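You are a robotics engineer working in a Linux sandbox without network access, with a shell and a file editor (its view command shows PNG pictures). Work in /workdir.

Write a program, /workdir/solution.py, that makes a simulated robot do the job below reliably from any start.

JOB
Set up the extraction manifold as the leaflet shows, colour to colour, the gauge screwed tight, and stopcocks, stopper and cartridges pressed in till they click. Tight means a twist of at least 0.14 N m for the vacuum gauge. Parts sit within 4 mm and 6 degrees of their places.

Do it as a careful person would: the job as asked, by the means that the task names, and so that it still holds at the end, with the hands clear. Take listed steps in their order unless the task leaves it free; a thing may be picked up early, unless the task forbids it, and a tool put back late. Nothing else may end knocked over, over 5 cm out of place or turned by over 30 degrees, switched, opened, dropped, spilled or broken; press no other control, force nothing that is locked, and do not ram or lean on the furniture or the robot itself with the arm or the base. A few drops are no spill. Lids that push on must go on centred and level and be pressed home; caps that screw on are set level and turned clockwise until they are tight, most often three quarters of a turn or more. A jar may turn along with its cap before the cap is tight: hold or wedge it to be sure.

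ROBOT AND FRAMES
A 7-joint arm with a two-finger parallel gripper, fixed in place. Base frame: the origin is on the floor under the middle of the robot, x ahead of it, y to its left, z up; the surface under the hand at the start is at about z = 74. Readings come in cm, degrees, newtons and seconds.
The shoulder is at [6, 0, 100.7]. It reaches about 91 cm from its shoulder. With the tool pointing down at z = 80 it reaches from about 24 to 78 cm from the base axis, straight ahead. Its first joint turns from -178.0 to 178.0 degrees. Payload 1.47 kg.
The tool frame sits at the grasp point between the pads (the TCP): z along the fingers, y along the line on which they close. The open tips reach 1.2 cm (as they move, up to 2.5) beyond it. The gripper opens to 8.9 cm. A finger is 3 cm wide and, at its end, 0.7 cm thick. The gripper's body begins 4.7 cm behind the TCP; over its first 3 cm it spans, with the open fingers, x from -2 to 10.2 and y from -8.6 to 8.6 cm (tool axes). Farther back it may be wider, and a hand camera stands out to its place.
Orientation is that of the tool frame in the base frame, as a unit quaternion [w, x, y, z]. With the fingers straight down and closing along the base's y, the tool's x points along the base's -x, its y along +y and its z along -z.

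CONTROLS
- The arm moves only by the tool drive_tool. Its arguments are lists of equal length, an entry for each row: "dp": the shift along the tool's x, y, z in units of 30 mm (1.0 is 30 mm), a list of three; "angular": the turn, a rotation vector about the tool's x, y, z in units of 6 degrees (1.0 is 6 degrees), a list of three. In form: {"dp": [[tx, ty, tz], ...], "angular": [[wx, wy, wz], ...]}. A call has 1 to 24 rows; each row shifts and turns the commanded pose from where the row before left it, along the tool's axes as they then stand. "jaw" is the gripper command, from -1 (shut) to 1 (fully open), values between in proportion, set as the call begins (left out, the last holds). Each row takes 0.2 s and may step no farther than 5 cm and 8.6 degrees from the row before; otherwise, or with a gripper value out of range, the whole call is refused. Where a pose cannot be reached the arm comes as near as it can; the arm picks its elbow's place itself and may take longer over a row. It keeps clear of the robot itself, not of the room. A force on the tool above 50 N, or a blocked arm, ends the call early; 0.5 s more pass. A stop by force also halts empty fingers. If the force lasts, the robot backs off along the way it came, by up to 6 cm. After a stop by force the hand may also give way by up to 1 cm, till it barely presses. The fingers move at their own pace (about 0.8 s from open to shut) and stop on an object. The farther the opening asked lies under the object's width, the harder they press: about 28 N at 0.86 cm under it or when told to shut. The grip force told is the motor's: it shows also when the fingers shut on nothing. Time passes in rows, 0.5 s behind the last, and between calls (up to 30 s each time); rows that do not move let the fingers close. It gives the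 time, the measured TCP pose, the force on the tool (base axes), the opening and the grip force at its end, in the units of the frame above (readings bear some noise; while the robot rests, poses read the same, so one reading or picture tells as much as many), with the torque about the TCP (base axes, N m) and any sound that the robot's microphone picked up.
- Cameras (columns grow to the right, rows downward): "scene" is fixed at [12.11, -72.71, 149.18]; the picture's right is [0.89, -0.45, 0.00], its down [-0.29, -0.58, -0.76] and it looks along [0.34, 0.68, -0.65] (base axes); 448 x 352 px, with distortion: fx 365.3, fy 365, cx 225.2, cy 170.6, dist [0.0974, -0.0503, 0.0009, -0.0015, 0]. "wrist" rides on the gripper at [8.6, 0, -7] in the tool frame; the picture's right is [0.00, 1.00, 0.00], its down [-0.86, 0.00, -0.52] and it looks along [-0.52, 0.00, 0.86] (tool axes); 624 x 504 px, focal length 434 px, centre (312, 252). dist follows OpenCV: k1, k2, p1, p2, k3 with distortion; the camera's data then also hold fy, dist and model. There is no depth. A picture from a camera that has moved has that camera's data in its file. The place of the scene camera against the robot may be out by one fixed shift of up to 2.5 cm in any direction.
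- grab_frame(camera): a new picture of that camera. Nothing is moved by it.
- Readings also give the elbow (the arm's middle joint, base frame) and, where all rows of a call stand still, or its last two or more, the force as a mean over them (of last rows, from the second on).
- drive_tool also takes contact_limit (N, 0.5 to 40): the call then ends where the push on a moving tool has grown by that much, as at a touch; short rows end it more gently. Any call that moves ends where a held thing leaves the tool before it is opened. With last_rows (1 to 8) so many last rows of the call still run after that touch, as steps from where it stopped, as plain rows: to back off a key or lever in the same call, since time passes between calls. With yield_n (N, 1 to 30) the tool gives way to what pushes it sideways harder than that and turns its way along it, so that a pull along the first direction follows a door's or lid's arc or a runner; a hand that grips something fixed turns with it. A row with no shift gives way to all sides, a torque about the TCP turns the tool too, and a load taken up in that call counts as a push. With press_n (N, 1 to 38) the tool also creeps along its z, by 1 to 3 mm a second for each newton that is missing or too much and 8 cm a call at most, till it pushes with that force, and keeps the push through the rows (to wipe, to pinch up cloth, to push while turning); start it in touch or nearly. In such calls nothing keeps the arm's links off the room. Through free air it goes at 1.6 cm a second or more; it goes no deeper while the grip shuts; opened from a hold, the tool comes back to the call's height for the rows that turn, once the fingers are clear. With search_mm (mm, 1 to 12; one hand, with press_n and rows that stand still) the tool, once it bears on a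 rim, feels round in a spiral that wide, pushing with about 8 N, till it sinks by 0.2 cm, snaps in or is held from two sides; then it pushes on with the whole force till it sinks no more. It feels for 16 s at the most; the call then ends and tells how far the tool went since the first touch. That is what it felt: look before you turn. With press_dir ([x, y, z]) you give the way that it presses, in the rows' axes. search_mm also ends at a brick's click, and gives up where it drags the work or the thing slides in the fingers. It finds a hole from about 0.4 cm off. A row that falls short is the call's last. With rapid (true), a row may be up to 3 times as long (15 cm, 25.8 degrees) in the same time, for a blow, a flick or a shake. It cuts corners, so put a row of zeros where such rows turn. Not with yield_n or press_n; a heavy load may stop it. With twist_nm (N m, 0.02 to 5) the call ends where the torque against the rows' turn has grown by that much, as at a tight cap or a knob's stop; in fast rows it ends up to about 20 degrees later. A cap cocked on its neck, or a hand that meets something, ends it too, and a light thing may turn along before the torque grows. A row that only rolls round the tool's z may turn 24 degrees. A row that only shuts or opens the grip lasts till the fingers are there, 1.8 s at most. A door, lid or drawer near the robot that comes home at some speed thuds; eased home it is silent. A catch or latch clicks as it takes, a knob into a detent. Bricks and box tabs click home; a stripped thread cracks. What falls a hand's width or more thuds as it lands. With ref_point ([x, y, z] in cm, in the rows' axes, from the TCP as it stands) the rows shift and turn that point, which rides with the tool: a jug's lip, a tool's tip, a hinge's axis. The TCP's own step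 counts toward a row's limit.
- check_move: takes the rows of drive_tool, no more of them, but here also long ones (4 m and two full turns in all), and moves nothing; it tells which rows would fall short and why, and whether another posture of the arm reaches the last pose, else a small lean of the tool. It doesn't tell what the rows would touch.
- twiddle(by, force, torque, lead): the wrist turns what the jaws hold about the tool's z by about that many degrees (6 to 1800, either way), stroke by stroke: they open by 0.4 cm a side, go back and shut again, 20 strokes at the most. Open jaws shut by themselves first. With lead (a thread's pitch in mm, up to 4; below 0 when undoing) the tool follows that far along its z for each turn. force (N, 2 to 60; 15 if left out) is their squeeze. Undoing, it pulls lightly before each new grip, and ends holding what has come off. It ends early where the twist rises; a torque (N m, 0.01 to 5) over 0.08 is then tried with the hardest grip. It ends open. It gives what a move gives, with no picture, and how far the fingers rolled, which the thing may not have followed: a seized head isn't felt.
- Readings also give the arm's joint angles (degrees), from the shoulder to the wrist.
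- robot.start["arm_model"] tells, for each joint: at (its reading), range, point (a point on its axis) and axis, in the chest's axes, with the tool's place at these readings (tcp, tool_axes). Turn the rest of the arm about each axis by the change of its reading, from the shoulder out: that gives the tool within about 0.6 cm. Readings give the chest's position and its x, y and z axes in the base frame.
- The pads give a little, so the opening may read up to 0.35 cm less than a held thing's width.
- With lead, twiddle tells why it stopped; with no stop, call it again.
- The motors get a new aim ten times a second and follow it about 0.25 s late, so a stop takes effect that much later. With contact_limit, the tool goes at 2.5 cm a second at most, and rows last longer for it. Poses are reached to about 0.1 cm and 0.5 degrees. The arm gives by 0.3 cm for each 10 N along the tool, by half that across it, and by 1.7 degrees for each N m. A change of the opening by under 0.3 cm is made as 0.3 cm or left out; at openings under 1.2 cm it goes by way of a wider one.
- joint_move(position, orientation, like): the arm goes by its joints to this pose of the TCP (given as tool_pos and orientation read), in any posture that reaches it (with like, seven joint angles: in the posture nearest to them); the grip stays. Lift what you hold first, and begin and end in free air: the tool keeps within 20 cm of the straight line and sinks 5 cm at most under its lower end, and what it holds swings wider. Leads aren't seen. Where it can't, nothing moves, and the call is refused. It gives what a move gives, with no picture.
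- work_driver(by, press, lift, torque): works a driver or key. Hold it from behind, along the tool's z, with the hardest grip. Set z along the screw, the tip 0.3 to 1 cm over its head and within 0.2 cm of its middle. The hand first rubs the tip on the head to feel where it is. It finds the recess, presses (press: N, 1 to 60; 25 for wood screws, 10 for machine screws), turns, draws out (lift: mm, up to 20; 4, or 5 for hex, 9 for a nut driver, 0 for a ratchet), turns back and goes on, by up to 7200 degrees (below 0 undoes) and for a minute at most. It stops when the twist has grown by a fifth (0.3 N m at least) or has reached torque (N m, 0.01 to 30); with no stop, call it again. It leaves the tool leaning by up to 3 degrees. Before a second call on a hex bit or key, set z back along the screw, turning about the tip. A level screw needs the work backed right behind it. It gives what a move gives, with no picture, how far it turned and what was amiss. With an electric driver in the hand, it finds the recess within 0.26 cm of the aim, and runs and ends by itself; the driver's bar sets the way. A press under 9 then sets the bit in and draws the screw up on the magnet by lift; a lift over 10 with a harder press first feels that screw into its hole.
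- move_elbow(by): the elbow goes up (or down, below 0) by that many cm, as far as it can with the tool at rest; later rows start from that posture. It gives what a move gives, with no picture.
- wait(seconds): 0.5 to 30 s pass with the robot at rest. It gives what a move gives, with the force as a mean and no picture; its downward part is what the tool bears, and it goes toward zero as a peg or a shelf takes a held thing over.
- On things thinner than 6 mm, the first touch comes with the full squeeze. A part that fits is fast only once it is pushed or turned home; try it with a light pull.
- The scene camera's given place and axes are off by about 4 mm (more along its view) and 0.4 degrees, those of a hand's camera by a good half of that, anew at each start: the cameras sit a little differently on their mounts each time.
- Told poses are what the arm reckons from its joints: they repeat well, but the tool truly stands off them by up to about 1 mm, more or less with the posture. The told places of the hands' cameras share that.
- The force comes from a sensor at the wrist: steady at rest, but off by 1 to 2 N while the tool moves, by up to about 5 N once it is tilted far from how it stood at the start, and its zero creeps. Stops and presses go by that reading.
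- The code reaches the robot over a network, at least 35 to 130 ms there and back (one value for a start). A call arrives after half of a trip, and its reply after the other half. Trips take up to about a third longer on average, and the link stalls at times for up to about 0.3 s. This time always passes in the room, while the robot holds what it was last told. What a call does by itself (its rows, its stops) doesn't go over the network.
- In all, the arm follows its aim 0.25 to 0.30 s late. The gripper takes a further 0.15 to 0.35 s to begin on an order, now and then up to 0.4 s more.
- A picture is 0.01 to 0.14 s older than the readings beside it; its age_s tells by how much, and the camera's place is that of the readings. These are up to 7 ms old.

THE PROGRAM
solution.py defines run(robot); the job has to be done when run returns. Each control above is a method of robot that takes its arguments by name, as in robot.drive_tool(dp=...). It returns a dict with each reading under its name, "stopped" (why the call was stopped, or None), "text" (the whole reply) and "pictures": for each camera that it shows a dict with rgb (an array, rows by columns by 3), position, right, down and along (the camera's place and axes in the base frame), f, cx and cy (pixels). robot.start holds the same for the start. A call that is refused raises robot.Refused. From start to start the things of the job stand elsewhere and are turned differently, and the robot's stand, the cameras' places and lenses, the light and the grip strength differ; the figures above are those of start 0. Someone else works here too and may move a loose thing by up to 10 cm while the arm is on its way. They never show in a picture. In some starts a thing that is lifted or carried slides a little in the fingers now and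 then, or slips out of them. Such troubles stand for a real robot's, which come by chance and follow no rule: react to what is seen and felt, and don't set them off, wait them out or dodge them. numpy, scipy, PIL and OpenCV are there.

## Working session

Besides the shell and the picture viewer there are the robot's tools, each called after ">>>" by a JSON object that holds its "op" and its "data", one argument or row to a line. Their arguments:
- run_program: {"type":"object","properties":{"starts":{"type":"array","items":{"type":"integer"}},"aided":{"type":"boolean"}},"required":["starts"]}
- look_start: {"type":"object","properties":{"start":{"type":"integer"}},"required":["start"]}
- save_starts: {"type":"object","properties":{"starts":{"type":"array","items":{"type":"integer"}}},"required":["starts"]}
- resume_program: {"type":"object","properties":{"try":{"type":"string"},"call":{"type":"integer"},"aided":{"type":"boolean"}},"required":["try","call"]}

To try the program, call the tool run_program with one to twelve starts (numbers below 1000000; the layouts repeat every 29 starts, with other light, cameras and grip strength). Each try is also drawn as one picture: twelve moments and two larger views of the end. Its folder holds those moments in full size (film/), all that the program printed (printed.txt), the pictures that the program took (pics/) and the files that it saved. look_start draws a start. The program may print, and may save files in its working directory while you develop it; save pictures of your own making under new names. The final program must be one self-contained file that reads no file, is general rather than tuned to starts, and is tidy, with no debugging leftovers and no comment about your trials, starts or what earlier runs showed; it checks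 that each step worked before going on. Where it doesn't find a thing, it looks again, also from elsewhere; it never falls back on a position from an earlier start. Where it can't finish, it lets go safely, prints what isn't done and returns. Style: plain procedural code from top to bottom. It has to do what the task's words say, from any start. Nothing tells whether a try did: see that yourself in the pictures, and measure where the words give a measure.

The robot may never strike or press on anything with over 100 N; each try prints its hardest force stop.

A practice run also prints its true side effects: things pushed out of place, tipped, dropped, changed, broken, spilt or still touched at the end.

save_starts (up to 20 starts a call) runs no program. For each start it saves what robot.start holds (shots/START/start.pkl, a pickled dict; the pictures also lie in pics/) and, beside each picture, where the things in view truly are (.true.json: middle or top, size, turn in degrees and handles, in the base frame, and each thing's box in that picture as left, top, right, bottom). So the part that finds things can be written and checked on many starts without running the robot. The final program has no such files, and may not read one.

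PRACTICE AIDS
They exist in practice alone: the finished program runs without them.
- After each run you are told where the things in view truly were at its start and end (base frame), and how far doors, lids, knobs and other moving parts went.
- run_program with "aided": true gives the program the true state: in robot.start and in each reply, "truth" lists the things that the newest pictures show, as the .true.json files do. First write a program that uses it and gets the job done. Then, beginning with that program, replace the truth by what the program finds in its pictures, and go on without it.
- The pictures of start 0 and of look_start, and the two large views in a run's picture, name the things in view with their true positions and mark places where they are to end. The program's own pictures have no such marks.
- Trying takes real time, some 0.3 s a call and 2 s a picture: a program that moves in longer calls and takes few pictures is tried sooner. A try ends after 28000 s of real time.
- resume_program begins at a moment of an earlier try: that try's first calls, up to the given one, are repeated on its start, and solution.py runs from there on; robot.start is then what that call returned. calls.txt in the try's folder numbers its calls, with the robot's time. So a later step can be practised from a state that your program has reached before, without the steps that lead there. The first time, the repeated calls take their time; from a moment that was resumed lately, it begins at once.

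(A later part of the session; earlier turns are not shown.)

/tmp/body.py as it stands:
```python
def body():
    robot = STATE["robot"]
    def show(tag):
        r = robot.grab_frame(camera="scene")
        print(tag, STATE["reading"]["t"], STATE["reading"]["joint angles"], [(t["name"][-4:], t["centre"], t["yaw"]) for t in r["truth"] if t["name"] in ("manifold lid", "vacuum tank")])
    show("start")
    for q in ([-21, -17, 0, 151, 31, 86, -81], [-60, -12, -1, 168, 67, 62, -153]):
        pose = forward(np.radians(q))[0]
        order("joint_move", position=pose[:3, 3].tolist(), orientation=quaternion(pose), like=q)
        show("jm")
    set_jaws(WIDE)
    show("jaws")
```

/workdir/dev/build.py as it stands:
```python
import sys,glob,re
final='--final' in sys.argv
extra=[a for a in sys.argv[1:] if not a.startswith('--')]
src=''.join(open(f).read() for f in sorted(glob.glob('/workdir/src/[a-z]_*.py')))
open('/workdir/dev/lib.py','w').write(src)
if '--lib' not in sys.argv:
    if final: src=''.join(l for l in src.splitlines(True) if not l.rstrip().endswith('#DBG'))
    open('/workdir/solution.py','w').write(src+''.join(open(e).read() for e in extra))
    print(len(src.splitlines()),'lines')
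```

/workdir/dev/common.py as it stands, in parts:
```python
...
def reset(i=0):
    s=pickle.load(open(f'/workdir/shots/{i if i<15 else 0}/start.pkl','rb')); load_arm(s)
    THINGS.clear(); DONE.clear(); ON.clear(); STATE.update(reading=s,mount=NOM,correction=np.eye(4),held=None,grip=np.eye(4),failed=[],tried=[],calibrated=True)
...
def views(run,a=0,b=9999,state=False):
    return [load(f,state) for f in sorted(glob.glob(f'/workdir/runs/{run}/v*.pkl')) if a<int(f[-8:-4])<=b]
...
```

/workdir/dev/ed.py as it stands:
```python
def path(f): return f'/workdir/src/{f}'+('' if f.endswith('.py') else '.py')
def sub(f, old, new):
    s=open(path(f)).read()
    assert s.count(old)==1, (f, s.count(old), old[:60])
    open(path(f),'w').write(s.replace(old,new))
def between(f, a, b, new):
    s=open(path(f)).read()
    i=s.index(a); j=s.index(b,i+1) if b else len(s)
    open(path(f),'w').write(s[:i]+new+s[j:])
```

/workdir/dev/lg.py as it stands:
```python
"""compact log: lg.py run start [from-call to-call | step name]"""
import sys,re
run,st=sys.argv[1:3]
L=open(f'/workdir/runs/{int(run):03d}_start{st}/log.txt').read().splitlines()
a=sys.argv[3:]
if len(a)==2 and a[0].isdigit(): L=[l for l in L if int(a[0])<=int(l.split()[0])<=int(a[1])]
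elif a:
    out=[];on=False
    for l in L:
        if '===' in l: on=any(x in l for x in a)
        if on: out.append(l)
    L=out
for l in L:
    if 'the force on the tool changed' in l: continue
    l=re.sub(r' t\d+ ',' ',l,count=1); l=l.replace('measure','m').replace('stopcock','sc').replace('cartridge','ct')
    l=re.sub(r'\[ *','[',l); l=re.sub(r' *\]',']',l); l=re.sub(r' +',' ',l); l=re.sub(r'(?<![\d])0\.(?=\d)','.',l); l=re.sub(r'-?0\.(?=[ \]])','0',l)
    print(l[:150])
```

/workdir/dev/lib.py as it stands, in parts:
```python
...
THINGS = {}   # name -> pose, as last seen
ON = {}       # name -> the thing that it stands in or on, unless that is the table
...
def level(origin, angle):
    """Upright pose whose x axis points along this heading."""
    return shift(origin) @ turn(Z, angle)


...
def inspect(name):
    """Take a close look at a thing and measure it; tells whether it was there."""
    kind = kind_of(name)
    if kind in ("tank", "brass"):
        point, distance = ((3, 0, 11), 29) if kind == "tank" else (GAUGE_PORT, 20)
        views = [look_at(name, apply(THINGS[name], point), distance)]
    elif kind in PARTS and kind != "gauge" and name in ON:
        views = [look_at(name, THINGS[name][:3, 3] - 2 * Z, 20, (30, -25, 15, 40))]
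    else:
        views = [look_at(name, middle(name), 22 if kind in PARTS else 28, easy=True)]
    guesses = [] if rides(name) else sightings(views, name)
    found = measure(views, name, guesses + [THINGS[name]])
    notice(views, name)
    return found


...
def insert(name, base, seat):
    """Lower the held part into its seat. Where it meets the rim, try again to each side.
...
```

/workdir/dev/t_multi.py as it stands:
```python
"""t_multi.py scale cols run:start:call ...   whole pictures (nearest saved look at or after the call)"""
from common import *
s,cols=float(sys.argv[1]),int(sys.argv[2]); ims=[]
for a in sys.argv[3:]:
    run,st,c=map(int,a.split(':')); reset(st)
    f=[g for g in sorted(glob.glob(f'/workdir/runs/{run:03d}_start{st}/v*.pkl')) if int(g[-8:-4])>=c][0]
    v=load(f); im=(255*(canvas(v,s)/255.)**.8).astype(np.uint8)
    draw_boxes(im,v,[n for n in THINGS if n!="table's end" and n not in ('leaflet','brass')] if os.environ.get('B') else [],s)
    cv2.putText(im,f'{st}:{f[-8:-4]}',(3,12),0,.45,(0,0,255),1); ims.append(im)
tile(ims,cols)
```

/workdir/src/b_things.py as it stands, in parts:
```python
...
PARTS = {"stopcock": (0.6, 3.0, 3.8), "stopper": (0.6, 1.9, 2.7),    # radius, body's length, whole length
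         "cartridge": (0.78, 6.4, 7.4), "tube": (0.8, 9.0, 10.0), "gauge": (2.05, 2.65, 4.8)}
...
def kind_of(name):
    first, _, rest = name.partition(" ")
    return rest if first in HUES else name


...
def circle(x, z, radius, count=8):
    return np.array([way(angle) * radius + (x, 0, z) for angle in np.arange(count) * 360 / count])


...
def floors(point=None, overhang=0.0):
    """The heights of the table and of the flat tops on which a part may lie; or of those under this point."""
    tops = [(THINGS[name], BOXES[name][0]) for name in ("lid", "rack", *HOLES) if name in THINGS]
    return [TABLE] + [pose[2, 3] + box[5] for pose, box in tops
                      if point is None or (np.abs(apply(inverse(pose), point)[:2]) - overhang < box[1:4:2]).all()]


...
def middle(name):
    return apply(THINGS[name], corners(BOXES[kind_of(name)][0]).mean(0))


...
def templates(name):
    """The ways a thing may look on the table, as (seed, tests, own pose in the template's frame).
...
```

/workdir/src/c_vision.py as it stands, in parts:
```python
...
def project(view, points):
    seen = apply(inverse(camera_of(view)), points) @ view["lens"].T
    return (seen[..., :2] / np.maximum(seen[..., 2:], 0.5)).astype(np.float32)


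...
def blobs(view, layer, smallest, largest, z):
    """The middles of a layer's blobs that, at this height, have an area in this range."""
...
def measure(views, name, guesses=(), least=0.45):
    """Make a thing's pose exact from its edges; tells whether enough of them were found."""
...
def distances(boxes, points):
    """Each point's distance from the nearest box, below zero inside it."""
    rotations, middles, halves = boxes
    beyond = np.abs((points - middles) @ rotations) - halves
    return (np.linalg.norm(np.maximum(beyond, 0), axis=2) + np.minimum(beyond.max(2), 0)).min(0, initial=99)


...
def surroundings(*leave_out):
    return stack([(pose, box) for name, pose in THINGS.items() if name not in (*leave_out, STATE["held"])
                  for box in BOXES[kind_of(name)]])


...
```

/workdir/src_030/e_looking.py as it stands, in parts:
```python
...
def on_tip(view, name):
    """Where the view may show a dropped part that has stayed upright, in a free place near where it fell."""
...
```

```bash
cd /workdir; cat src/c_vision.py
```

```text
# ---------------------------------------------------------------- pictures

def told_camera(picture):
    return frame(np.array([picture["right"], picture["down"], picture["along"]]).T, picture["position"])


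def fingertip(gap):
    """How far the fingers reach beyond the grasp point at this opening."""
    return np.interp(gap, [2.4, 4.0, 6.0, 7.5, 8.9], [2.5, 2.42, 2.15, 1.8, 1.2])


def make_view(picture):
    """A wrist picture with its white balanced, where it was taken, and what the hand hides in it."""
    rgb = picture["rgb"].astype(np.float32)
    lens = np.array([[picture["f"], 0, picture["cx"] - 0.5], [0, picture["f"], picture["cy"] - 0.5], [0, 0, 1]])
    if picture.get("dist") is not None:
        rgb = cv2.undistort(rgb, lens, np.array(picture["dist"], float))
    sample = rgb[::6, ::6].reshape(-1, 3)
    plain = sample[(np.ptp(sample, axis=1) < 0.3 * sample.max(1)) & (sample.min(1) > 40) & (sample.max(1) < 245)]
    if len(plain) > 100:
        rgb /= np.median(plain / plain.mean(1, keepdims=True), axis=0).astype(np.float32)
    tool, rotation = tool_pose(), told_camera(picture)[:3, :3]
    lever = rotation @ STATE["mount"][:3, :3].T @ STATE["mount"][:3, 3]
    view = dict(rgb=rgb, lens=lens, tool=tool, told=frame(rotation, tool[:3, 3] + lever))
    gap = STATE["reading"]["finger_gap"]
    inner, tip = gap / 2 - 0.2, fingertip(gap)
    hulls = [apply(tool, corners((-1.8, 1.8, side * inner, side * (inner + thick), tip - 5.5, end)))
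             for side in (-1, 1) for thick, end in ((1.2, tip + 0.3), (1.9, tip - 0.6), (4.0, tip - 3.0))]
    if STATE["held"]:
        hulls += [apply(tool @ STATE["grip"], corners(box)) for box in BOXES[kind_of(STATE["held"])]]
    view["fingers"] = stack([(tool, (-1.6, 1.6, side * (gap / 2 + 0.1), side * (gap / 2 + 1.3), tip - 6, tip))
                             for side in (-1, 1)])
    view["hidden"] = np.uint8(np.any([shadow(view, points) for points in hulls], axis=0))
    return view


def camera_of(view):
    return view["told"] @ STATE["correction"]


def project(view, points):
    seen = apply(inverse(camera_of(view)), points) @ view["lens"].T
    return (seen[..., :2] / np.maximum(seen[..., 2:], 0.5)).astype(np.float32)


def shadow(view, points):
    """The pixels that the hull of these points covers."""
    hull = cv2.convexHull(np.int32(8 * project(view, points)))
    return cv2.fillConvexPoly(np.zeros(view["rgb"].shape[:2], np.uint8), hull, 1, shift=3) > 0


def at_height(view, pixel, z):
    """The point at this height that a pixel shows, or None."""
    camera = camera_of(view)
    ray = unit(camera[:3, :3] @ np.linalg.solve(view["lens"], [*pixel, 1.0]))
    return camera[:3, 3] + ray * (z - camera[2, 3]) / ray[2] if ray[2] < -0.4 else None


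def layers_of(view):
    """Maps of each colour, brightness, plain ground, dark and white spots; blank where the hand is."""
    if "layers" not in view:
        rgb = cv2.GaussianBlur(view["rgb"], (0, 0), 0.6)
        hue, saturation, _ = cv2.split(cv2.cvtColor(rgb, cv2.COLOR_RGB2HSV))
        vivid = np.clip((saturation - 0.22) / 0.12, 0, 1) * np.clip((np.ptp(rgb, axis=2) - 8) / 6, 0, 1)
        layers = {colour: vivid * np.clip((26 - np.abs(wrap(hue - angle))) / 8, 0, 1)
                  for colour, angle in HUES.items()}
        light = np.log(rgb.mean(2) + 4)
        scale = view["lens"][0, 0] / max(camera_of(view)[2, 3] - TABLE - 2, 12)
        small, large = (np.ones((int(size * scale) | 1,) * 2, np.uint8) for size in (2.4, 5.0))
        coarse = cv2.medianBlur(np.uint8(45 * light[::4, ::4]), int(2 * scale) | 1)
        usual = cv2.resize(coarse, light.shape[::-1]).astype(np.float32) / 45
        layers.update(light=light, vivid=vivid, pale=np.clip((light - usual - 0.15) / 0.15, -1, 1 - 2 * vivid),
                      plain=np.clip((0.4 - np.abs(light - usual)) / 0.15, 0, 1) * (1 - vivid),
                      dark=cv2.morphologyEx(light, cv2.MORPH_BLACKHAT, small) / 0.9,
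                      white=cv2.morphologyEx(light, cv2.MORPH_TOPHAT, large) / 0.8 * (1 - vivid))
        view["layers"] = {key: np.where(view["hidden"] * (key != "vivid"), np.nan, layer).astype(np.float32)
                          for key, layer in layers.items()}
    return view["layers"]


def read(view, layer, points):
    pixels = project(view, points)
    return cv2.remap(layers_of(view)[layer], pixels[..., 0], pixels[..., 1], cv2.INTER_LINEAR, borderValue=np.nan)


# ---------------------------------------------------------------- finding things

def blobs(view, layer, smallest, largest, z):
    """The middles of a layer's blobs that, at this height, have an area in this range."""
    camera, found = camera_of(view), []
    for threshold in (0.5, 0.85):
        _, _, stats, centres = cv2.connectedComponentsWithStats(np.uint8(layers_of(view)[layer] > threshold))
        for area, centre in zip(stats[1:, 4], centres[1:]):
            point = at_height(view, centre, z) if area > 5 else None
            if point is not None and all(np.linalg.norm(point - other) > 0.3 for other in found):
                depth = (point - camera[:3, 3]) @ camera[:3, 2]
                if smallest < area * (depth / view["lens"][0, 0]) ** 2 < largest:
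                    found.append(point)
    return found


def match(views, tests, anchor, floor, guesses):
    """How well the views show a template on this floor, 0 to 1, for each guess (x, y, heading) of its anchor."""
    least, total = np.ones(len(guesses)), np.zeros(len(guesses))
    for layer, points, *rest in tests:
        alive = least > 0.15
        if not alive.any():
            break
        spin, origin = np.exp(1j * np.radians(guesses[alive, 2:])), guesses[alive, :1] + 1j * guesses[alive, 1:2]

        def values(points):
            flat = origin + spin * (points[:, 0] - anchor[0] + 1j * (points[:, 1] - anchor[1]))
            world = np.stack([flat.real, flat.imag, np.broadcast_to(floor + points[:, 2], flat.shape)], -1)
            return np.hstack([read(view, layer, world) for view in views])

        passed = values(points)
        if layer == "light":
            passed = np.clip(1 + (passed - values(rest[0]) - np.log(rest[1])) / abs(0.5 * np.log(rest[1])), 0, 1)
        elif rest:
            passed = 1 - passed
        share = np.nansum(passed, 1) / np.maximum(np.isfinite(passed).sum(1), 0.9 * len(points))
        least[alive] = np.minimum(least[alive], share)
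        total[alive] += share
    return 0.75 * least + 0.25 * total / len(tests)


def best_match(views, tests, anchor, point, leeway, headings):
    """The template's best score and frame with its anchor near this point."""
    steps, floor = np.linspace(-1, 1, 5), point[2] - anchor[2]
    guesses = spots(point[0] + leeway * steps, point[1] + leeway * steps, headings)
    spread = np.array([leeway / 2, leeway / 2, headings[1] - headings[0]])
    for _ in range(3):
        scores = match(views, tests, anchor, floor, guesses)
        best = guesses[scores.argmax()]
        if scores.max() < 0.25:
            break
        near = (scores > scores.max() - 0.02) & (np.abs(guesses - best) <= 2 * spread).all(1)
        best = guesses[near].mean(0)
        guesses, spread = best + spots(steps, steps, steps) * spread, spread / 2
    return scores.max(), level((best[0], best[1], floor), best[2]) @ shift((-anchor[0], -anchor[1], 0))


def find(views, name, near=None, floor=TABLE, least=0.55):
    """The likeliest poses of a thing in the views, best first. What is known as another thing is left out."""
    others, found = opaque(root_of(name), *riders_of(root_of(name))), []
    for (layer, smallest, largest, anchor, leeway), tests, own in templates(name):
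        doubtful = lying(own) and floor > TABLE or kind_of(name) == "tube"    # its pale ends may not show
        tests = tests[:2] if doubtful else tests
        points = np.vstack([test[1] for test in tests])
        step = np.clip(25 / np.linalg.norm((points - anchor)[:, :2], axis=1).max(), 2, 10)
        for view in views:
            for point in blobs(view, layer, smallest, largest, floor + anchor[2]):
                if near is not None and np.linalg.norm((point - near)[:2]) > MOVED + np.hypot(*anchor[:2]):
                    continue
                eye = camera_of(view)[:3, 3]
                if doubtful and floor != max(floors(point, 1.5 * (floor > TABLE))):
                    continue
                if not in_sight(others, eye, [point + 1.3 * unit(point - eye) * (name == "gauge")]).all():
                    continue
                score, pose = best_match([view], tests, anchor, point, leeway, np.arange(0, 360, step))
                if score < least:
                    continue
                scores, point = [score], apply(pose, anchor)
                for other in views:
                    if (other is not view and np.isfinite(read(other, "light", apply(pose, points)[None])).all()
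                            and in_sight(others, camera_of(other)[:3, 3], [point]).all()):
                        scores.append(best_match([other], tests, anchor, point, 0.3,
                                                 heading(pose[:3, 0]) + step * np.arange(-1, 2))[0])
                if np.mean(scores) > least:
                    found += [((sum(scores) + 0.5) / (len(scores) + 1) + 0.2 * score, turned(pose, anchor, spin) @ own)
                              for spin in (0, 180)[:1 + doubtful]]
    STATE["found"] = found  #DBG
    poses = []
    for _, pose in sorted(found, key=lambda one: -one[0]):
        if all(apart(pose, better) > 1.5 for better in poses):
            poses.append(pose)
    return poses[:3]


def find_leaflet(views):
    """The leaflet stands behind the tank; its lower edge is a long white line on the table."""
    along = np.linspace(-20, 20, 15)
    tests = [("light", spots(along, 0.5, 0.9), spots(along, -1.2, 0), 1.3),
             ("light", spots([-20, -19, 19, 20], 0.6, 1.0), spots([-22.5, -23.5, 22.5, 23.5], 0, 0), 1.3)]
    tank = THINGS["tank"]
    tries = [best_match(views, tests, (0, 0, 0), apply(tank, (x, y, 0)), 2.0,
                        heading(tank[:3, 0]) + np.arange(-24, 25, 3))
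             for x in range(-15, 16, 5) for y in range(10, 41, 5)]
    score, pose = max(tries, key=lambda one: one[0])
    return [pose] if score > 0.55 else []


# ---------------------------------------------------------------- measuring things

def outline(form, sizes, eye):
    """Points on a form's edges as seen from the eye, the way the edge runs there, and the way out."""
    spokes = circle(0, 0, 1, 24)
    around = np.cross(Z, spokes)
    if form == "ring":
        shown = slice(None, None, 1 if sizes[0] > 0.6 else 2) if unit(eye)[2] > 0.25 else slice(0)
        return sizes[0] * spokes[shown], around[shown], spokes[shown]
    if form == "plate":
        length, width = sizes
        long = spots(np.arange(1 - length, length - 0.9, 0.5), [-width, width], 0)
        short = spots([-length, length], np.arange(1 - width, width - 0.9, 0.5), 0)
        outward = np.r_[np.sign(long * Y), np.sign(short * X)]
        return np.r_[long, short], np.cross(Z, outward), outward
    if form == "arc":    # the near part of a rim, or with a negative radius the far part
        z, radius, up = sizes
        shown = spokes @ way(heading(eye)) > 0.65
        return radius * spokes[shown] + Z * z, around[shown], np.tile(up * Z, (shown.sum(), 1))
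    low, high, radius = sizes
    graze = radius / max(np.hypot(*eye[:2]), radius)
    facing = spokes @ way(heading(eye)) - graze
    sides = np.array([way(heading(eye) + side * np.degrees(np.arccos(graze))) for side in (-1, 1)])
    heights = np.linspace(low + 0.08 + 0.2 * (form == "pin"), high - 0.08, max(3, int((high - low) / 0.25)))
    pieces = [(radius * sides + Z * z, np.array([Z, Z]), sides) for z in heights]
    ends = {"sides": [], "pin": [(low, -1, 0.12)]}.get(form, [(low, -1, radius), (high, 1, radius)])
    for z, up, rim in ends:
        shown = facing < -0.2 if form != "sleeve" and (eye[2] - z) * up > 0 else facing > 0.2
        shown &= (rim > 0.3) | (np.abs(facing) > 0.7) & (np.arange(24) % (1 if form == "pin" else 2) == 0)
        pieces.append((rim * spokes[shown] + Z * z, around[shown], up * Z + spokes[shown] * (form != "sleeve")))
    return [np.concatenate(column) for column in zip(*pieces)]


def behind_body(points, eye, low, radius):
    """Which points a part's own round body hides from the eye, all in the part's frame."""
    rays = points[:, None] + unit(eye - points)[:, None] * np.arange(0.1, 3, 0.15)[:, None]
    return ((np.hypot(rays[..., 0], rays[..., 1]) < radius - 0.04) & (rays[..., 2] > low) & (rays[..., 2] < 0)).any(1)


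def trace(view, name, shape, pose, reach):
    """Look across each edge: its points in sight, their normals, how far off and how sharp it is, and which show."""
    eye, pieces = camera_of(view)[:3, 3], []
    for form, place, sizes, weights in shape:
        here = pose @ place
        points, runs, outward = outline(form, sizes, apply(inverse(here), eye))
        pieces.append([apply(here, points + 0.05 * step) for step in (0, runs, outward)]
                      + [np.tile(weights, (len(points), 1)), np.full(len(points), 5.0 if form == "plate" else 1.0)])
    points, ahead, outside, weights, stretch = [np.concatenate(column) for column in zip(*pieces)]
    if kind_of(name) in PARTS:
        radius, body, _ = PARTS[kind_of(name)]
        free = ~behind_body(apply(inverse(pose), points), apply(inverse(pose), eye), -body, radius)
        points, ahead, outside, weights, stretch = [one[free] for one in (points, ahead, outside, weights, stretch)]
    if len(points) == 0:
        return points, np.zeros((0, 2)), np.zeros(0), np.zeros(0), np.zeros(0, bool)
    pixels = project(view, points)
    runs = unit(project(view, ahead) - pixels)
    normals = runs[:, ::-1] * [1, -1]
    normals *= np.sign(np.sum(normals * (project(view, outside) - pixels), 1, keepdims=True))
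    steps = np.arange(-reach - 3, reach + 3.1, 0.5)
    across = pixels[:, None] + steps[:, None] * normals[:, None]
    profile = 0
    for along in np.linspace(-1, 1, 5):
        grid = (across + (along * stretch[:, None] * runs)[:, None]).astype(np.float32)
        profile += cv2.remap(view["rgb"], grid[..., 0], grid[..., 1], cv2.INTER_LINEAR,
                             borderMode=cv2.BORDER_REPLICATE) / 5
    fall = -2 * gaussian_filter1d(np.einsum("nsc,nc->ns", profile, weights), 1.6, order=1)
    if name == STATE["held"] and kind_of(name) in PARTS:    # the fingers shade it
        fall *= np.clip(100 / profile.mean((1, 2)), 1, 4)[:, None]
    rows = np.arange(len(points))
    peak = 5 + (fall / (1 + (steps / (1.5 * reach)) ** 2))[:, 5:-5].argmax(1)
    before, top, after = fall[rows, peak - 1], fall[rows, peak], fall[rows, peak + 1]
    offset = steps[peak] + np.clip(0.25 * (before - after) / np.minimum(before - 2 * top + after, -1e-6), -1, 1)
    sharp = np.clip((top * np.sqrt(stretch) - 1.2) / 3, 0, 1) * (np.abs(steps[peak]) <= reach)
    grid = across[:, [len(steps) // 2 - 4, len(steps) // 2 + 4]].astype(np.float32)
    shown = ~cv2.remap(view["hidden"] * np.uint8(name != STATE["held"]), grid[..., 0], grid[..., 1],
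                       cv2.INTER_NEAREST, borderValue=1).any(1)
    shown &= in_sight(view["fingers"] if name == STATE["held"] else opaque(name, *["brass"] * (name == "tank")),
                      eye, points)
    return points[shown], normals[shown], offset[shown], sharp[shown], shown


def fit(views, name, prior, axes, spread, reaches=(8, 5, 3, 2, 2), calibrate=False):
    """Move a thing till its edges lie on those in the views; gives its pose and the share that then fits.

    spread tells how far off the prior may be: along the three axes, then in turns about them.
    To calibrate, the camera's correction is fitted as well.
    """
    spread = np.r_[spread[:3], np.radians(spread[3:]), [0.4] * 3, np.radians([0.4] * 3)]
    shape = edges(name)
    count, change, pose, share = 12 if calibrate else 6, np.zeros(12), prior, 0.0
    for reach in reaches:
        slopes, offsets, sharps, whole = [], [], [], 0
        for view in views:
            points, normals, offset, sharp, shown = trace(view, name, shape, pose, reach)
            camera = camera_of(view)
            seen = apply(inverse(camera), points)
            pull = np.c_[normals, -np.sum(normals * seen[:, :2], 1) / seen[:, 2]] * view["lens"][0, 0] / seen[:, 2:]
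            world = pull @ camera[:3, :3].T
            slopes.append(np.c_[world @ axes, np.cross(points - pose[:3, 3], world) @ axes,
                                -pull, -np.cross(seen, pull)][:, :count])
            offsets.append(offset)
            sharps.append(sharp)
            whole += len(shown) * (kind_of(name) in PARTS and lying(pose) and name != STATE["held"])
        slope, offset, sharp = np.vstack(slopes), np.concatenate(offsets), np.concatenate(sharps)
        if len(offset) < 10:
            return prior, 0.0
        stiffness, step = np.diag(spread[:count] ** -2.0), np.zeros(count)
        for tolerance in np.geomspace(reach, max(0.6, reach / 4), 6):
            weight = sharp / (1 + ((offset - slope @ step) / tolerance) ** 2) ** 2
            step = np.linalg.solve(slope.T * weight @ slope + stiffness,
                                   slope.T * weight @ offset - stiffness @ change[:count])
        share = np.sum(sharp * (np.abs(offset - slope @ step) < 1.0)) / max(len(offset), 0.8 * whole)
        change[:count] += step
        pose = frame(cv2.Rodrigues(axes @ change[3:6])[0] @ prior[:3, :3], prior[:3, 3] + axes @ change[:3])
        if calibrate:
            STATE["correction"] = frame(cv2.Rodrigues(change[9:])[0], change[6:9])
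    return pose, share


def handle_score(view, name, pose):
    """How much white a stopcock's knob, hub and handle cover in the view, less what else they cover."""
    def rod(place, low, high, radius):
        return shadow(view, apply(pose @ place, np.r_[circle(0, low, radius, 16), circle(0, high, radius, 16)]))

    layers, across = layers_of(view), shift(-1.95 * Z) @ turn(Y, 90)
    body, knob = rod(np.eye(4), -3.0, 0, 0.6), rod(across, -0.8, -0.5, 0.34)
    handle = rod(across, 0.5, 0.95, 0.34) | rod(shift(1.08 * X), -2.55, -0.9, 0.15)
    front, back = (handle, knob) if apply(inverse(pose), camera_of(view)[:3, 3])[0] > 0 else (knob, handle)
    return np.nansum(1 - 2 * layers["vivid"][front & body]) + np.nansum(layers["pale"][(front | back) & ~body])


def handle_side(views, name, pose):
    """A stopcock's pose, spun about its axis so that its handle is where the views show it."""
    return max((pose @ turn(Z, spin) for spin in range(0, 360, 10)),
               key=lambda guess: sum(handle_score(view, name, guess) for view in views))


def freedoms(tool, name, pose):
    """The axes along and about which a thing may be off this pose, by how much, and other poses it may have."""
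    kind, held = kind_of(name), name == STATE["held"]
    if held and kind in PARTS:
        aside, along = unit(np.cross(tool[:3, 1], pose[:3, 2])), pose[:3, 2]
        axes, pivot = np.array([aside, np.cross(along, aside), along]).T, shift(apply(pose, -Z))
        slides = [shift(along * slid) @ pose for slid in (-0.3, 0.3, -0.6)]
        leans = [pivot @ turn(axes[:, int(kind == "cartridge")], angle) @ inverse(pivot) @ pose
                 for angle in (-5, 5, -10, 10)]
        if abs(tool[:3, 2] @ along) > 0.95:
            return axes, (0.06, 0.05, 0.4, 1, 0.5, 15), slides
        if kind != "cartridge":
            return axes, (0.06, 0.05, 0.4, 4, 1.5, 1), slides + leans
        if apply(inverse(pose) @ tool, STATE["mount"][:3, 3])[2] < 0:    # only its flange's top shows how it leans
            return axes, (0.06, 0.05, 0.4, 4, 0.5, 1), slides
        return axes, (0.08, 0.05, 0.4, 4, 1.5, 1), slides + leans + [shift(aside * slid) @ pose for slid in (-0.4, 0.4)]
    if held:
        return tool[:3, :3], (0.5, 0.2, 0.5, 1, 0.6, 2), [shift(-Z * slid) @ pose for slid in (0.4, 0.8)]
    if kind in PARTS and lying(pose):
        return (site(pose)[:3, :3], (0.5, 0.5, 0.06, 15, 0.2, 10),
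                [pose @ shift(Z * along) for along in (-0.4, 0.4)]
                + [turned(pose, (0, 0, -PARTS[kind][1] / 2), angle) for angle in (-14, 14, 180)])
    height, lean = 0.08 if STATE["calibrated"] else 0.6, 4 if ON.get(name) == "cartridge stand" else 0.3
    return (np.eye(3), (0.5, 0.5, height, lean, lean, 15 if kind in PARTS else 3),
            [turned(pose, GAUGE_PORT, side * angle) for angle in range(2, 32, 2) for side in (-1, 1)
             if kind == "tank" or kind == "lid" and name in DONE])


def refit(views, name, pose):
    """Fit a thing from this pose and from others round it; if that is poor, let it lean as well."""
    held = name == STATE["held"]
    pose = pose if held else at_rest(name, pose)
    axes, spread, others = freedoms(views[0]["tool"], name, pose)
    fitted, share = pose, 0.0
    for prior in [pose] + others:
        other, more = fit(views, name, prior, axes, spread)
        if more > share + 0.1 * (held and share > 0):
            fitted, share = other, more
        if share > (0.55 if name in DONE else 0.75):
            break
    if kind_of(name) == "stopcock" and not held and ON.get(name) != "lid":
        fitted, share = fit(views, name, at_rest(name, handle_side(views, name, fitted)), axes, spread, (4, 3, 2, 2))
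    if 0.2 < share < 0.65 and kind_of(name) in PARTS and lying(pose) and not held:
        leaning, more = fit(views, name, fitted, axes, np.maximum(spread, (0, 0, 0.4, 0, 6, 0)))
        lowest = min(apply(leaning - fitted, [(0, 0, 0), (0, 0, -PARTS[kind_of(name)][1])])[:, 2])
        if more > share + 0.15 and lowest > -0.12:
            note(f"leaning {share:.2f}")  #DBG
            fitted, share = leaning, more
    note(f"measure {name} {share:.2f} d{((fitted - pose)[:3, 3] @ axes).round(2)} r{(pose[:3, :3] @ turn_between(pose, fitted) @ axes).round(1)} at {fitted[:3, 3].round(2)}")  #DBG
    return fitted, share


def measure(views, name, guesses=(), least=0.45):
    """Make a thing's pose exact from its edges; tells whether enough of them were found."""
    fitted, share = max((refit(views, name, pose) for pose in guesses or [THINGS[name]]), key=lambda one: one[1])
    if name == STATE["held"] or name in ON and kind_of(name) in PARTS:    # it is hemmed in, and dim
        least -= 0.17
    if share > least:
        if name == "lid" and name in DONE:
            move_to("tank", level((*fitted[:2, 3], TABLE), heading(fitted[:3, 0])))
        move_to(name, fitted)
        if name == STATE["held"]:
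            STATE["grip"] = inverse(views[0]["tool"]) @ fitted
    return share > least


# ---------------------------------------------------------------- clearance

def stack(boxes):
    """Boxes, each with its pose, as arrays of rotations, middles and half sizes."""
    boxes = [(pose, np.reshape(box, (3, 2))) for pose, box in boxes]
    return (np.reshape([pose[:3, :3] for pose, _ in boxes], (-1, 3, 3)),
            np.reshape([apply(pose, box.mean(1)) for pose, box in boxes], (-1, 1, 3)),
            np.reshape([np.ptp(box, axis=1) / 2 for _, box in boxes], (-1, 1, 3)))


def distances(boxes, points):
    """Each point's distance from the nearest box, below zero inside it."""
    rotations, middles, halves = boxes
    beyond = np.abs((points - middles) @ rotations) - halves
    return (np.linalg.norm(np.maximum(beyond, 0), axis=2) + np.minimum(beyond.max(2), 0)).min(0, initial=99)


def in_sight(boxes, eye, points):
    """Which points no box hides from the eye."""
    rotations, middles, halves = boxes
    start, rays = (eye - middles) @ rotations, (np.asarray(points) - eye) @ rotations + 1e-9
    faces = np.array([(-halves - start) / rays, (halves - start) / rays])
    entry, leave = faces.min(0).max(2), faces.max(0).min(2)
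    return ~((entry < leave) & (entry < 0.997) & (leave > 0)).any(0)


def hand_points(gap):
    """Points all over the hand in the tool frame, each with the room that it needs."""
    tip, half = fingertip(gap), gap / 2
    fingers = np.vstack([spots(np.linspace(-1.6, 1.6, 5), [half, half + 0.7], tip - np.array([0, 0.8, 1.8, 3])),
                         spots([-0.8, 0, 0.8], half + 1.3, tip - np.array([0.9, 1.8, 3]))])
    knuckle = 5.0 + 0.36 * gap
    body = np.vstack([spots([-1.4, 1.4], [half + 0.4, half + 2.0], tip - 4.2),
                      spots([-1.4, 1.4], (half + 2.0 + knuckle) / 2, tip - 5.8),
                      spots([-1.6, 1.6], knuckle, [-5.2, -7.5]),
                      spots([-2.0, 0.6, 3.2], [1.2, 3.0, 4.8], [-5.2, -7.6, -10, -12.5, -15]),
                      spots(-5.1, 1.2, [-8.8, -11.6]), spots([5.5, 8.2, 10.5], 1.0, [-6.9, -9.5])])
    points = np.r_[fingers, body]
    room = np.r_[np.full(len(fingers), ARM["berth"]), np.full(len(body), 1.0)]
    return np.r_[points, points * (1, -1, 1)], np.r_[room, room]


def arm_points(joints):
    """Balls that cover the wrist and the forearm: their middles and radii."""
    tool, points, axes = forward(joints)
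    forearm = unit(points[3] - points[5])
    balls = [(apply(tool, (0, 0, z)), 5.0) for z in (-17, -21, -25, -28)]
    balls += [(points[5] + forearm * back + axes[5] * side, 5.2) for back in (0, 6, 12) for side in (-4.5, 0, 4.5)]
    balls += [(points[5] + forearm * back, 7.5) for back in (18, 24, 30)]
    return [np.array(column) for column in zip(*balls)]


def load_points(name):
    """Points all over a thing's boxes, in its own frame."""
    return np.vstack([spots(*[np.linspace(low, high, 2 + int((high - low) / 2.5))
                              for low, high in np.reshape(box, (3, 2))]) for box in BOXES[kind_of(name)]])


def surroundings(*leave_out):
    return stack([(pose, box) for name, pose in THINGS.items() if name not in (*leave_out, STATE["held"])
                  for box in BOXES[kind_of(name)]])


def opaque(*leave_out):
    return surroundings("tank", "table's end", *leave_out)


def room_for(boxes, points, needs=0.0, low=False):
    """The room left round these points. For work low down, the table counts only where they meet it."""
    over_table = np.min(points[:, 2] - TABLE + 0.2 - needs)
    return min(np.min(distances(boxes, points) - needs), over_table * (20 if low else 1))


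def clearance(boxes, pose, gap, load=None, joints=None, low=False):
    """The room left round hand, arm and load with the tool at this pose; -9 if it cannot go there."""
    points, needs = hand_points(gap)
    room = room_for(boxes, apply(pose, points), needs, low)
    if load is not None:
        room = min(room, room_for(boxes, apply(pose, load)))
    if joints is None and room > -1:
        joints = posture(pose)
    return -9.0 if joints is None else min(room, room_for(boxes, *arm_points(joints)))
```

```bash
cd /workdir/dev; cat t_stray.py; cat resume.py; ls /workdir/runs | tail -30; python lg.py 026 19 900 960 | grep -v deviates | head -70
```

```text
from common import *
for a in sys.argv[1:]:
    run,st,c0,c1,n=a.split(':'); n=n.replace('_sc',' stopcock').replace('_ct',' cartridge'); reset(int(st)); D=f'{int(run):03d}_start{st}'
    V=views(D,int(c0)-1,int(c1),True); t=time.time()
    print(a,len(V),'sight',[p[:3,3].round(1).tolist() for p in sightings(V,n,anywhere=True)],'stray',[p.round(1).tolist() for p in strays(V,n,THINGS['tank'][:3,3],99)],f'{time.time()-t:.0f}s')
"""resume.py run start call body.py : builds solution.py = src + state of that moment + body (defines body())"""
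import sys,pickle,base64,subprocess,glob,os
run,st,call,body=sys.argv[1:5]
f=[g for g in sorted(glob.glob(f'/workdir/runs/{int(run):03d}_start{st}/v*.pkl')) if int(g[-8:-4])<=int(call)][-1]
d=pickle.load(open(f,'rb'))
sys.path.insert(0,'/workdir/dev')
from common import *
reset(int(st))
def plain(x):
    if isinstance(x,np.ndarray): return ('arr',x.tolist())
    if isinstance(x,dict): return {k:plain(v) for k,v in x.items()}
    if isinstance(x,list): return [plain(v) for v in x]
    if isinstance(x,np.generic): return x.item()
    return x
blob=repr(plain(dict(things=d['things'],on=d['on'],done=list(d['done']),state=d['state'],arm=dict(ARM))))
open('/tmp/tail.py','w').write(f'''
def unplain(x):
    if isinstance(x,tuple) and x and x[0]=='arr': return np.array(x[1])
    if isinstance(x,dict): return {{k:unplain(v) for k,v in x.items()}}
    if isinstance(x,list): return [unplain(v) for v in x]
    return x
def run(robot):
    d=unplain({blob})
    THINGS.update(d['things']); ON.update(d['on']); DONE.update(d['done']); STATE.update(d['state']); ARM.update(d['arm'])
    STATE.update(robot=robot,reading=robot.start)
    order("wait",seconds=0.5)
    body()
'''+open(body).read())
subprocess.run([sys.executable,'/workdir/dev/build.py','/tmp/tail.py'])
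print(f)
028_start119
028_start120
028_start121
028_start122
028_start123
028_start124
028_start125
028_start126
028_start127
029_start126
030_start128
030_start129
030_start130
030_start131
030_start132
030_start133
030_start134
030_start135
030_start136
030_start137
030_start138
030_start139
031_start116
031_start117
031_start118
031_start119
031_start120
031_start121
031_start122
031_start123
904 m lid 1.00 d[0 .03 -.09] r[-.1 .1 0] at [51.92 2.38 83.91]
910 handle gain 403 at 144
910 m blue sc .33 d[.03 .01 -.09] r[-.7 -.3 10.4] at [51.86 -.19 94.11]
910 TROUBLE blue sc: the blue sc has turned in the fingers
918 drive_tool: stopped in row 3: the held thing left the tool; the commande heard None F[-.2, -.2, -.1] at [44.77, -41.23, 83.14]
918 TROUBLE blue sc: the blue sc slipped out of the fingers
923 m lid .99 d[-.14 -.03 -.08] r[-.1 0 0] at [51.93 2.38 83.92]
923 m lid .99 d[0 0 -.08] r[-.1 0 0] at [51.93 2.38 83.92]
927 m blue sc .10 d[3.27 .39 0] r[11. -152.1 -86.1] at [45.93 -38.8 76.13]
927 m blue sc .13 d[-.25 -.44 0] r[129.2 9. 9.6] at [45.87 -38.77 76.13]
927 m blue sc .16 d[.25 -.04 0] r[-71.3 4.1 -5.5] at [44.59 -41.05 76.13]
927 m sc stand .95 d[-.01 .04 -.06] r[0 0 -.1] at [45.76 -34.73 73.94]
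927 searching blue sc None
933 m blue sc .14 d[3.2 .4 0] r[9.4 -157.7 -75.3] at [45.28 -38.55 76.14]
933 m blue sc .14 d[-.28 .5 0] r[116.4 -13.4 -9.1] at [45.98 -39.12 76.14]
933 m blue sc .14 d[.21 -.26 0] r[113.6 19.2 13.7] at [43.72 -41.06 76.14]
933 m sc stand .98 d[.03 -.02 -.05] r[-.1 0 0] at [45.78 -34.75 73.95]
936 m blue sc .14 d[3.27 -.15 0] r[7.1 162.4 72.] at [46.09 -39.13 76.15]
936 m blue sc .14 d[-.13 -.65 0] r[135.8 16.2 12.6] at [45.5 -38.57 76.15]
936 m blue sc .10 d[-.09 -.65 0] r[118.9 14.3 10.8] at [45.57 -38.67 76.15]
936 m sc stand 1.00 d[-.03 0 -.05] r[-.1 0 0] at [45.76 -34.75 73.95]
936 searching blue sc 11
```

```bash
cd /workdir/dev; python t_stray.py 26:19:927:927:blue_sc 26:19:933:933:blue_sc 26:19:936:936:blue_sc; python t_multi.py 1 2 26:19:927 26:19:933 26:19:936
```

```text
26:19:927:927:blue_sc 1 sight [[43.4, -41.0, 76.1], [45.9, -39.3, 76.1]] stray [] 0s
26:19:933:933:blue_sc 1 sight [[43.4, -41.2, 76.1], [45.4, -39.0, 76.1]] stray [] 0s
26:19:936:936:blue_sc 1 sight [[43.4, -40.9, 76.2], [45.8, -39.2, 76.2]] stray [] 0s
```

View /workdir/v/a.png

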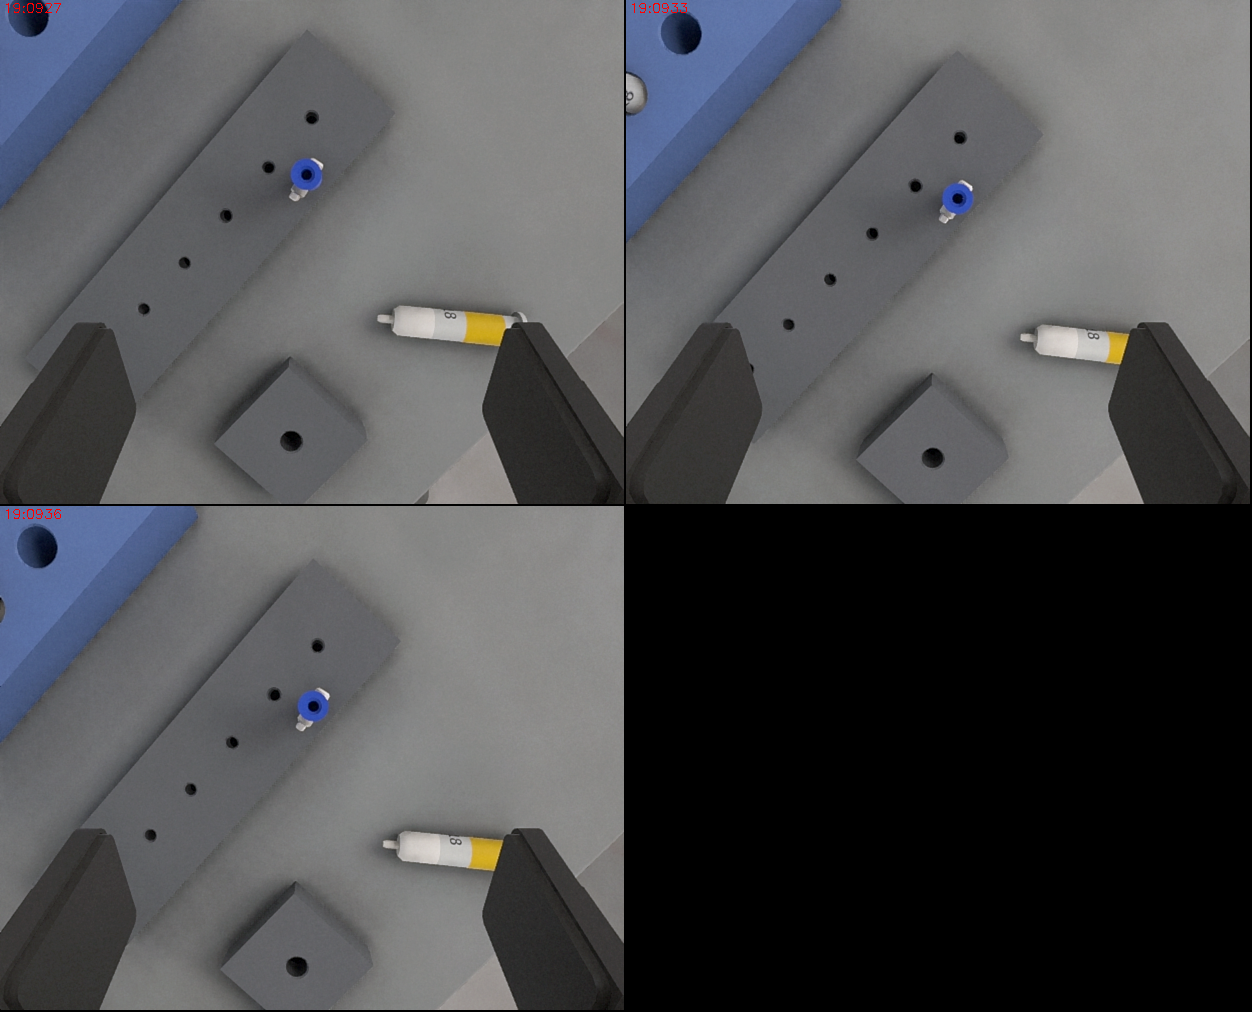

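```bash
cd /workdir; diff src_030/e_looking.py src/e_looking.py; diff src_030/c_vision.py src/c_vision.py; diff src_030/b_things.py src/b_things.py; diff src_030/g_handling.py src/g_handling.py;  diff src_030/h_steps.py src/h_steps.py
```

```text
98,105c98,110
< def on_tip(view, name):
<     """Where the view may show a dropped part that has stayed upright, in a free place near where it fell."""
<     (layer, _, largest, *_), _, own = templates(name)[0]
<     down, length, boxes = -own[0, 3], PARTS[kind_of(name)][2], surroundings(name)
<     return [level(point + Z * down, 0) for floor in floors()
<             for point in blobs(view, layer, 0.6, largest, floor + length - down)
<             if floor == max(floors(point)) and np.linalg.norm((point - middle(name))[:2]) < 6
<             and distances(boxes, np.array([[*point[:2], floor + 1]]))[0] > 0.8]
---
> def strays(views, name, near, reach):
>     """Spots of a dropped part's colour on free pieces of the table, which may be that part standing upright."""
>     (layer, _, largest, *_), _, _ = templates(name)[0]
>     boxes, found = surroundings(name), []
>     for view in views * (kind_of(name) in CLICKING and name not in ON):
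>         for point in blobs(view, layer, 0.8, largest, TABLE + PARTS[kind_of(name)][2] / 2):
>             ground = np.nan_to_num(read(view, "plain", (point + circle(0, 0, 2.2, 16))[None]))
>             if (np.linalg.norm((point - near)[:2]) < reach and 25 < bearing(point)[1] < 80 and ground.mean() > 0.5
>                     and distances(boxes, np.array([[*point[:2], TABLE + 1]]))[0] > 0.8
>                     and in_sight(boxes, camera_of(view)[:3, 3], [point]).all()
>                     and all(np.linalg.norm(point - other) > 3 for other in found)):
>                 found.append(point)
>     return sorted(found, key=lambda point: np.linalg.norm(point - near))[:2]
136,137d140
<     if not found and kind in CLICKING and name not in ON:
<         found = measure(views, name, on_tip(views[0], name), 0.38)
149a153,158
>     for point in strays(views, name, last[:3, 3], 35):
>         note(f"stray {point.round(1)}")  #DBG
>         THINGS[name] = level(point, 0)
>         mark_fallen(name, False)
>         if inspect(name) or any(topple(name, spot) and inspect(name) for spot in strays([look()], name, point, 4)[:1]):
>             return True
153a163,168
> def round_tank(name):
>     """Views of the table at the tank's foot, which the lid hides from above."""
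>     places = ((-6, -6.4), (6, -6.4), (14, -2.5), (14, 2.5), (6, 6.4), (-6, 6.4), (-13.5, 0))
>     return [look_at(name, apply(THINGS["tank"], (x, y, 0.5)), 28) for x, y in places if "lid" in DONE]
> 
> 
166a182
>             or kind_of(name) in CLICKING and (search_stand(name) or search(name, round_tank(name)))
204c220
<     """Look for a part in the holes of its stand."""
---
>     """Look for a part in the holes of its stand; tells whether it is there."""
213a230
>     return name in ON
158c158
<                 if doubtful and floor != max(floors(point)):
---
>                 if doubtful and floor != max(floors(point, 1.5 * (floor > TABLE))):
89c89
< def floors(point=None):
---
> def floors(point=None, overhang=0.0):
93c93
<                       if point is None or (np.abs(apply(inverse(pose), point)[:2]) < box[1:4:2]).all()]
---
>                       if point is None or (np.abs(apply(inverse(pose), point)[:2]) - overhang < box[1:4:2]).all()]
291a292,314
> def topple(name, point):
>     """Tip a part that stands upright here over toward free room, with the shut fingertips; tells if that could be."""
>     boxes, body, pushes = surroundings(name), PARTS[kind_of(name)][1], []
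>     for angle, pitch, side in itertools.product(range(0, 360, 30), (0, 25, 45), (-1, 1)):
>         pose = shift((*point[:2], TABLE + body - 0.3)) @ hand(angle, pitch) @ shift(-Z * fingertip(0))
>         start, end = pose @ shift(-3 * side * Y), pose @ shift(side * Y)
>         landing = point + side * pose[:3, 1] * (body + 2)
>         cost = (effort(boxes, start, 0, 4 * Z) + effort(boxes, end, 0, 4 * Z) + pitch / 20
>                 + np.linalg.norm(STATE["spots"] - landing, axis=1).min() / 2 - min(distances(boxes, landing[None])[0], 5))
>         pushes.append((cost, start, end, landing))
>     cost, start, end, landing = min(pushes, key=lambda push: push[0])
>     note(f"topple {point.round(1)} cost {cost:.1f}")  #DBG
>     if cost < np.inf:
>         set_jaws(0)
>         travel(shift(4 * Z) @ start)
>         if glide(start, 0.5, contact_limit=3):
>             glide(end, 0.5, contact_limit=3)
>         rise(4)
>         THINGS[name] = level(landing, 0)
>         mark_fallen(name, False)
>     return cost < np.inf
> 
> 
```

```bash
cd /workdir; python - <<'E'
import sys; sys.path.insert(0,'dev')
from ed import *
sub('e_looking','''def strays(views, name, near, reach):''','''def on_tip(view, name):
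    """Where the view may show a dropped part that has stayed upright, in a free place near where it fell."""
    (layer, _, largest, *_), _, own = templates(name)[0]
    down, length, boxes = -own[0, 3], PARTS[kind_of(name)][2], surroundings(name)
    return [level(point + Z * down, 0) for floor in floors()
            for point in blobs(view, layer, 0.6, largest, floor + length - down)
            if floor == max(floors(point)) and np.linalg.norm((point - middle(name))[:2]) < 6
            and distances(boxes, np.array([[*point[:2], floor + 1]]))[0] > 0.8]


def strays(views, name, near, reach):''')
sub('e_looking','''    found = measure(views, name, guesses + [THINGS[name]])
''','''    found = measure(views, name, guesses + [THINGS[name]])
    if not found and kind in ("stopcock", "cartridge") and name not in ON:
        found = measure(views, name, on_tip(views[0], name), 0.38)
''')
E
python dev/build.py --lib; cd dev; cat common.py | head -60; cat > t_false.py <<'E'
from common import *
a=sys.argv[1]
run,st,c0,c1,n=a.split(':'); reset(int(st)); D=f'{int(run):03d}_start{st}'
V=views(D,int(c0)-1,int(c1),True)
P=strays(V,n,THINGS['tank'][:3,3],99)
tiles=[]
for p in P:
    for v in V:
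        q=project(v,p[None])[0]
        if 60<q[0]<560 and 60<q[1]<440 and not v['hidden'][int(q[1]),int(q[0])]:
            x,y=map(int,q); t=np.clip(v['rgb'][y-60:y+60,x-60:x+60],0,255).astype(np.uint8).copy()
            t=cv2.resize(t,None,fx=2,fy=2); cv2.circle(t,(120,120),30,(255,0,0),1); cv2.putText(t,str(p.round(1)),(2,12),0,0.4,(255,0,0)); tiles.append(t)
print(P,len(tiles))
while len(tiles)%5: tiles.append(np.zeros_like(tiles[0]))
cv2.imwrite(sys.argv[2],np.vstack([np.hstack(tiles[i:i+5]) for i in range(0,len(tiles),5)])[...,::-1])
E
grep -n "searching stopper" /workdir/runs/031_start121/log.txt /workdir/runs/031_start123/log.txt | head; grep -n "GAVE" /workdir/runs/031_start12[13]/log.txt; history | tail -3
```

```text
import sys,pickle,glob,time,os,subprocess
subprocess.run([sys.executable,'/workdir/dev/build.py','--lib'])
sys.path.insert(0,'/workdir/dev')
from lib import *
import lib
NOM=frame(np.array([[0, 1, 0], [-0.8554, 0, -0.518], [-0.518, 0, 0.8554]]).T, (8.6, 0, -7.02))
def reset(i=0):
    s=pickle.load(open(f'/workdir/shots/{i if i<15 else 0}/start.pkl','rb')); load_arm(s)
    THINGS.clear(); DONE.clear(); ON.clear(); STATE.update(reading=s,mount=NOM,correction=np.eye(4),held=None,grip=np.eye(4),failed=[],tried=[],calibrated=True)
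import json,re
_idx={}
def load(f,state=True):
    d=pickle.load(open(f,'rb'))
    if 'pictures' in d: STATE['reading']=d['state']; v=make_view(d['pictures']['wrist'])
    else:
        STATE['reading']=d['reading']
        if 'state' in d:
            D=os.path.dirname(f)
            if D not in _idx: _idx[D]={(tuple(j['position']),j['age_s']):g for g in glob.glob(D+'/pics/*wrist.json') for j in [json.load(open(g))]}
            d['picture']['rgb']=cv2.imread(_idx[D][(tuple(np.round(d['picture']['position'],2).tolist()),d['picture']['age_s'])][:-4]+'png')[:,:,::-1]
            if state:
                STATE.update(d['state'])
                for a,b in ((THINGS,'things'),(ON,'on'),(DONE,'done')): a.clear(); a.update(d[b])
            else: STATE['mount']=d['state']['mount']
        v=make_view(d['picture'])
    v['name']=f[-24:-4]; return v
def marks(run):
    return {' '.join(l.split()[2:]):int(l.split()[0]) for l in open(f'/workdir/runs/{run}/log.txt')}
def views(run,a=0,b=9999,state=False):
    return [load(f,state) for f in sorted(glob.glob(f'/workdir/runs/{run}/v*.pkl')) if a<int(f[-8:-4])<=b]
def survey_views(run): return views(run,0,marks(run)['survey done'])
def canvas(v,s=1): return cv2.resize(np.clip(v['rgb'],0,255).astype(np.uint8)[:,:,::-1].copy(),None,fx=s,fy=s,interpolation=cv2.INTER_CUBIC)
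def draw_boxes(im,v,names,s=1):
    for n in names:
        for b in BOXES[kind_of(n)]:
            p=project(v,apply(THINGS[n],corners(b)))
            if np.abs(p).max()>3000: continue
            p=((p+.5)*s).astype(int)
            for i in range(8):
                for k in (1,2,4):
                    if not i&k: cv2.line(im,tuple(map(int,p[i])),tuple(map(int,p[i|k])),(0,255,255),1)
def draw_fit(v,name,pose=None,s=3,size=None,gamma=0.7):
    pts,n,off,sh,_=trace(v,name,edges(name),THINGS[name] if pose is None else pose,3); px=project(v,pts)
    im=(255*(canvas(v,s)/255.)**gamma).astype(np.uint8)
    for p,nn,o,w in zip(px,n,off,sh):
        q=(p+.5)*s; cv2.circle(im,(int(q[0]),int(q[1])),max(1,int(s*np.ptp(px,axis=0).max()/(size or 400)*1.2)),(0,255,0) if w>.5 and abs(o)<1 else (0,0,255),-1)
    if len(px)==0: return im[:50,:50]
    lo=np.maximum((px.min(0)-14)*s,0).astype(int); hi=((px.max(0)+14)*s).astype(int)
    im=im[lo[1]:hi[1],lo[0]:hi[0]]
    if size: k=size/max(im.shape[:2]); im=cv2.resize(im,None,fx=k,fy=k,interpolation=cv2.INTER_AREA if k<1 else cv2.INTER_CUBIC)
    return im
def tile(ims,cols,out='/workdir/v/a.png'):
    h=max(i.shape[0] for i in ims); w=max(i.shape[1] for i in ims)
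    ims=[cv2.copyMakeBorder(i,0,h-i.shape[0]+2,0,w-i.shape[1]+2,0) for i in ims]
    while len(ims)%cols: ims.append(ims[0]*0)
    cv2.imwrite(out,np.vstack([np.hstack(ims[i:i+cols]) for i in range(0,len(ims),cols)]))
/workdir/runs/031_start121/log.txt:162:445 t780 searching stopper
/workdir/runs/031_start121/log.txt:223:492 t850 searching stopper
/workdir/runs/031_start123/log.txt:166:444 t766 searching stopper
/workdir/runs/031_start123/log.txt:277:667 t1067 searching stopper
/workdir/runs/031_start121/log.txt:435:713 t1150 GAVE UP stopper the stopper could not be put in its place
/workdir/runs/031_start121/log.txt:499:927 t1452 GAVE UP red stopcock the red stopcock could not be put in its place
/workdir/runs/031_start123/log.txt:292:724 t1134 GAVE UP stopper the stopper could not be put in its place
/workdir/runs/031_start123/log.txt:545:1369 t2132 GAVE UP green stopcock the green stopcock could not be put in its place
/workdir/runs/031_start123/log.txt:669:1790 t2721 GAVE UP purple stopcock the purple stopcock could not be put in its place
```

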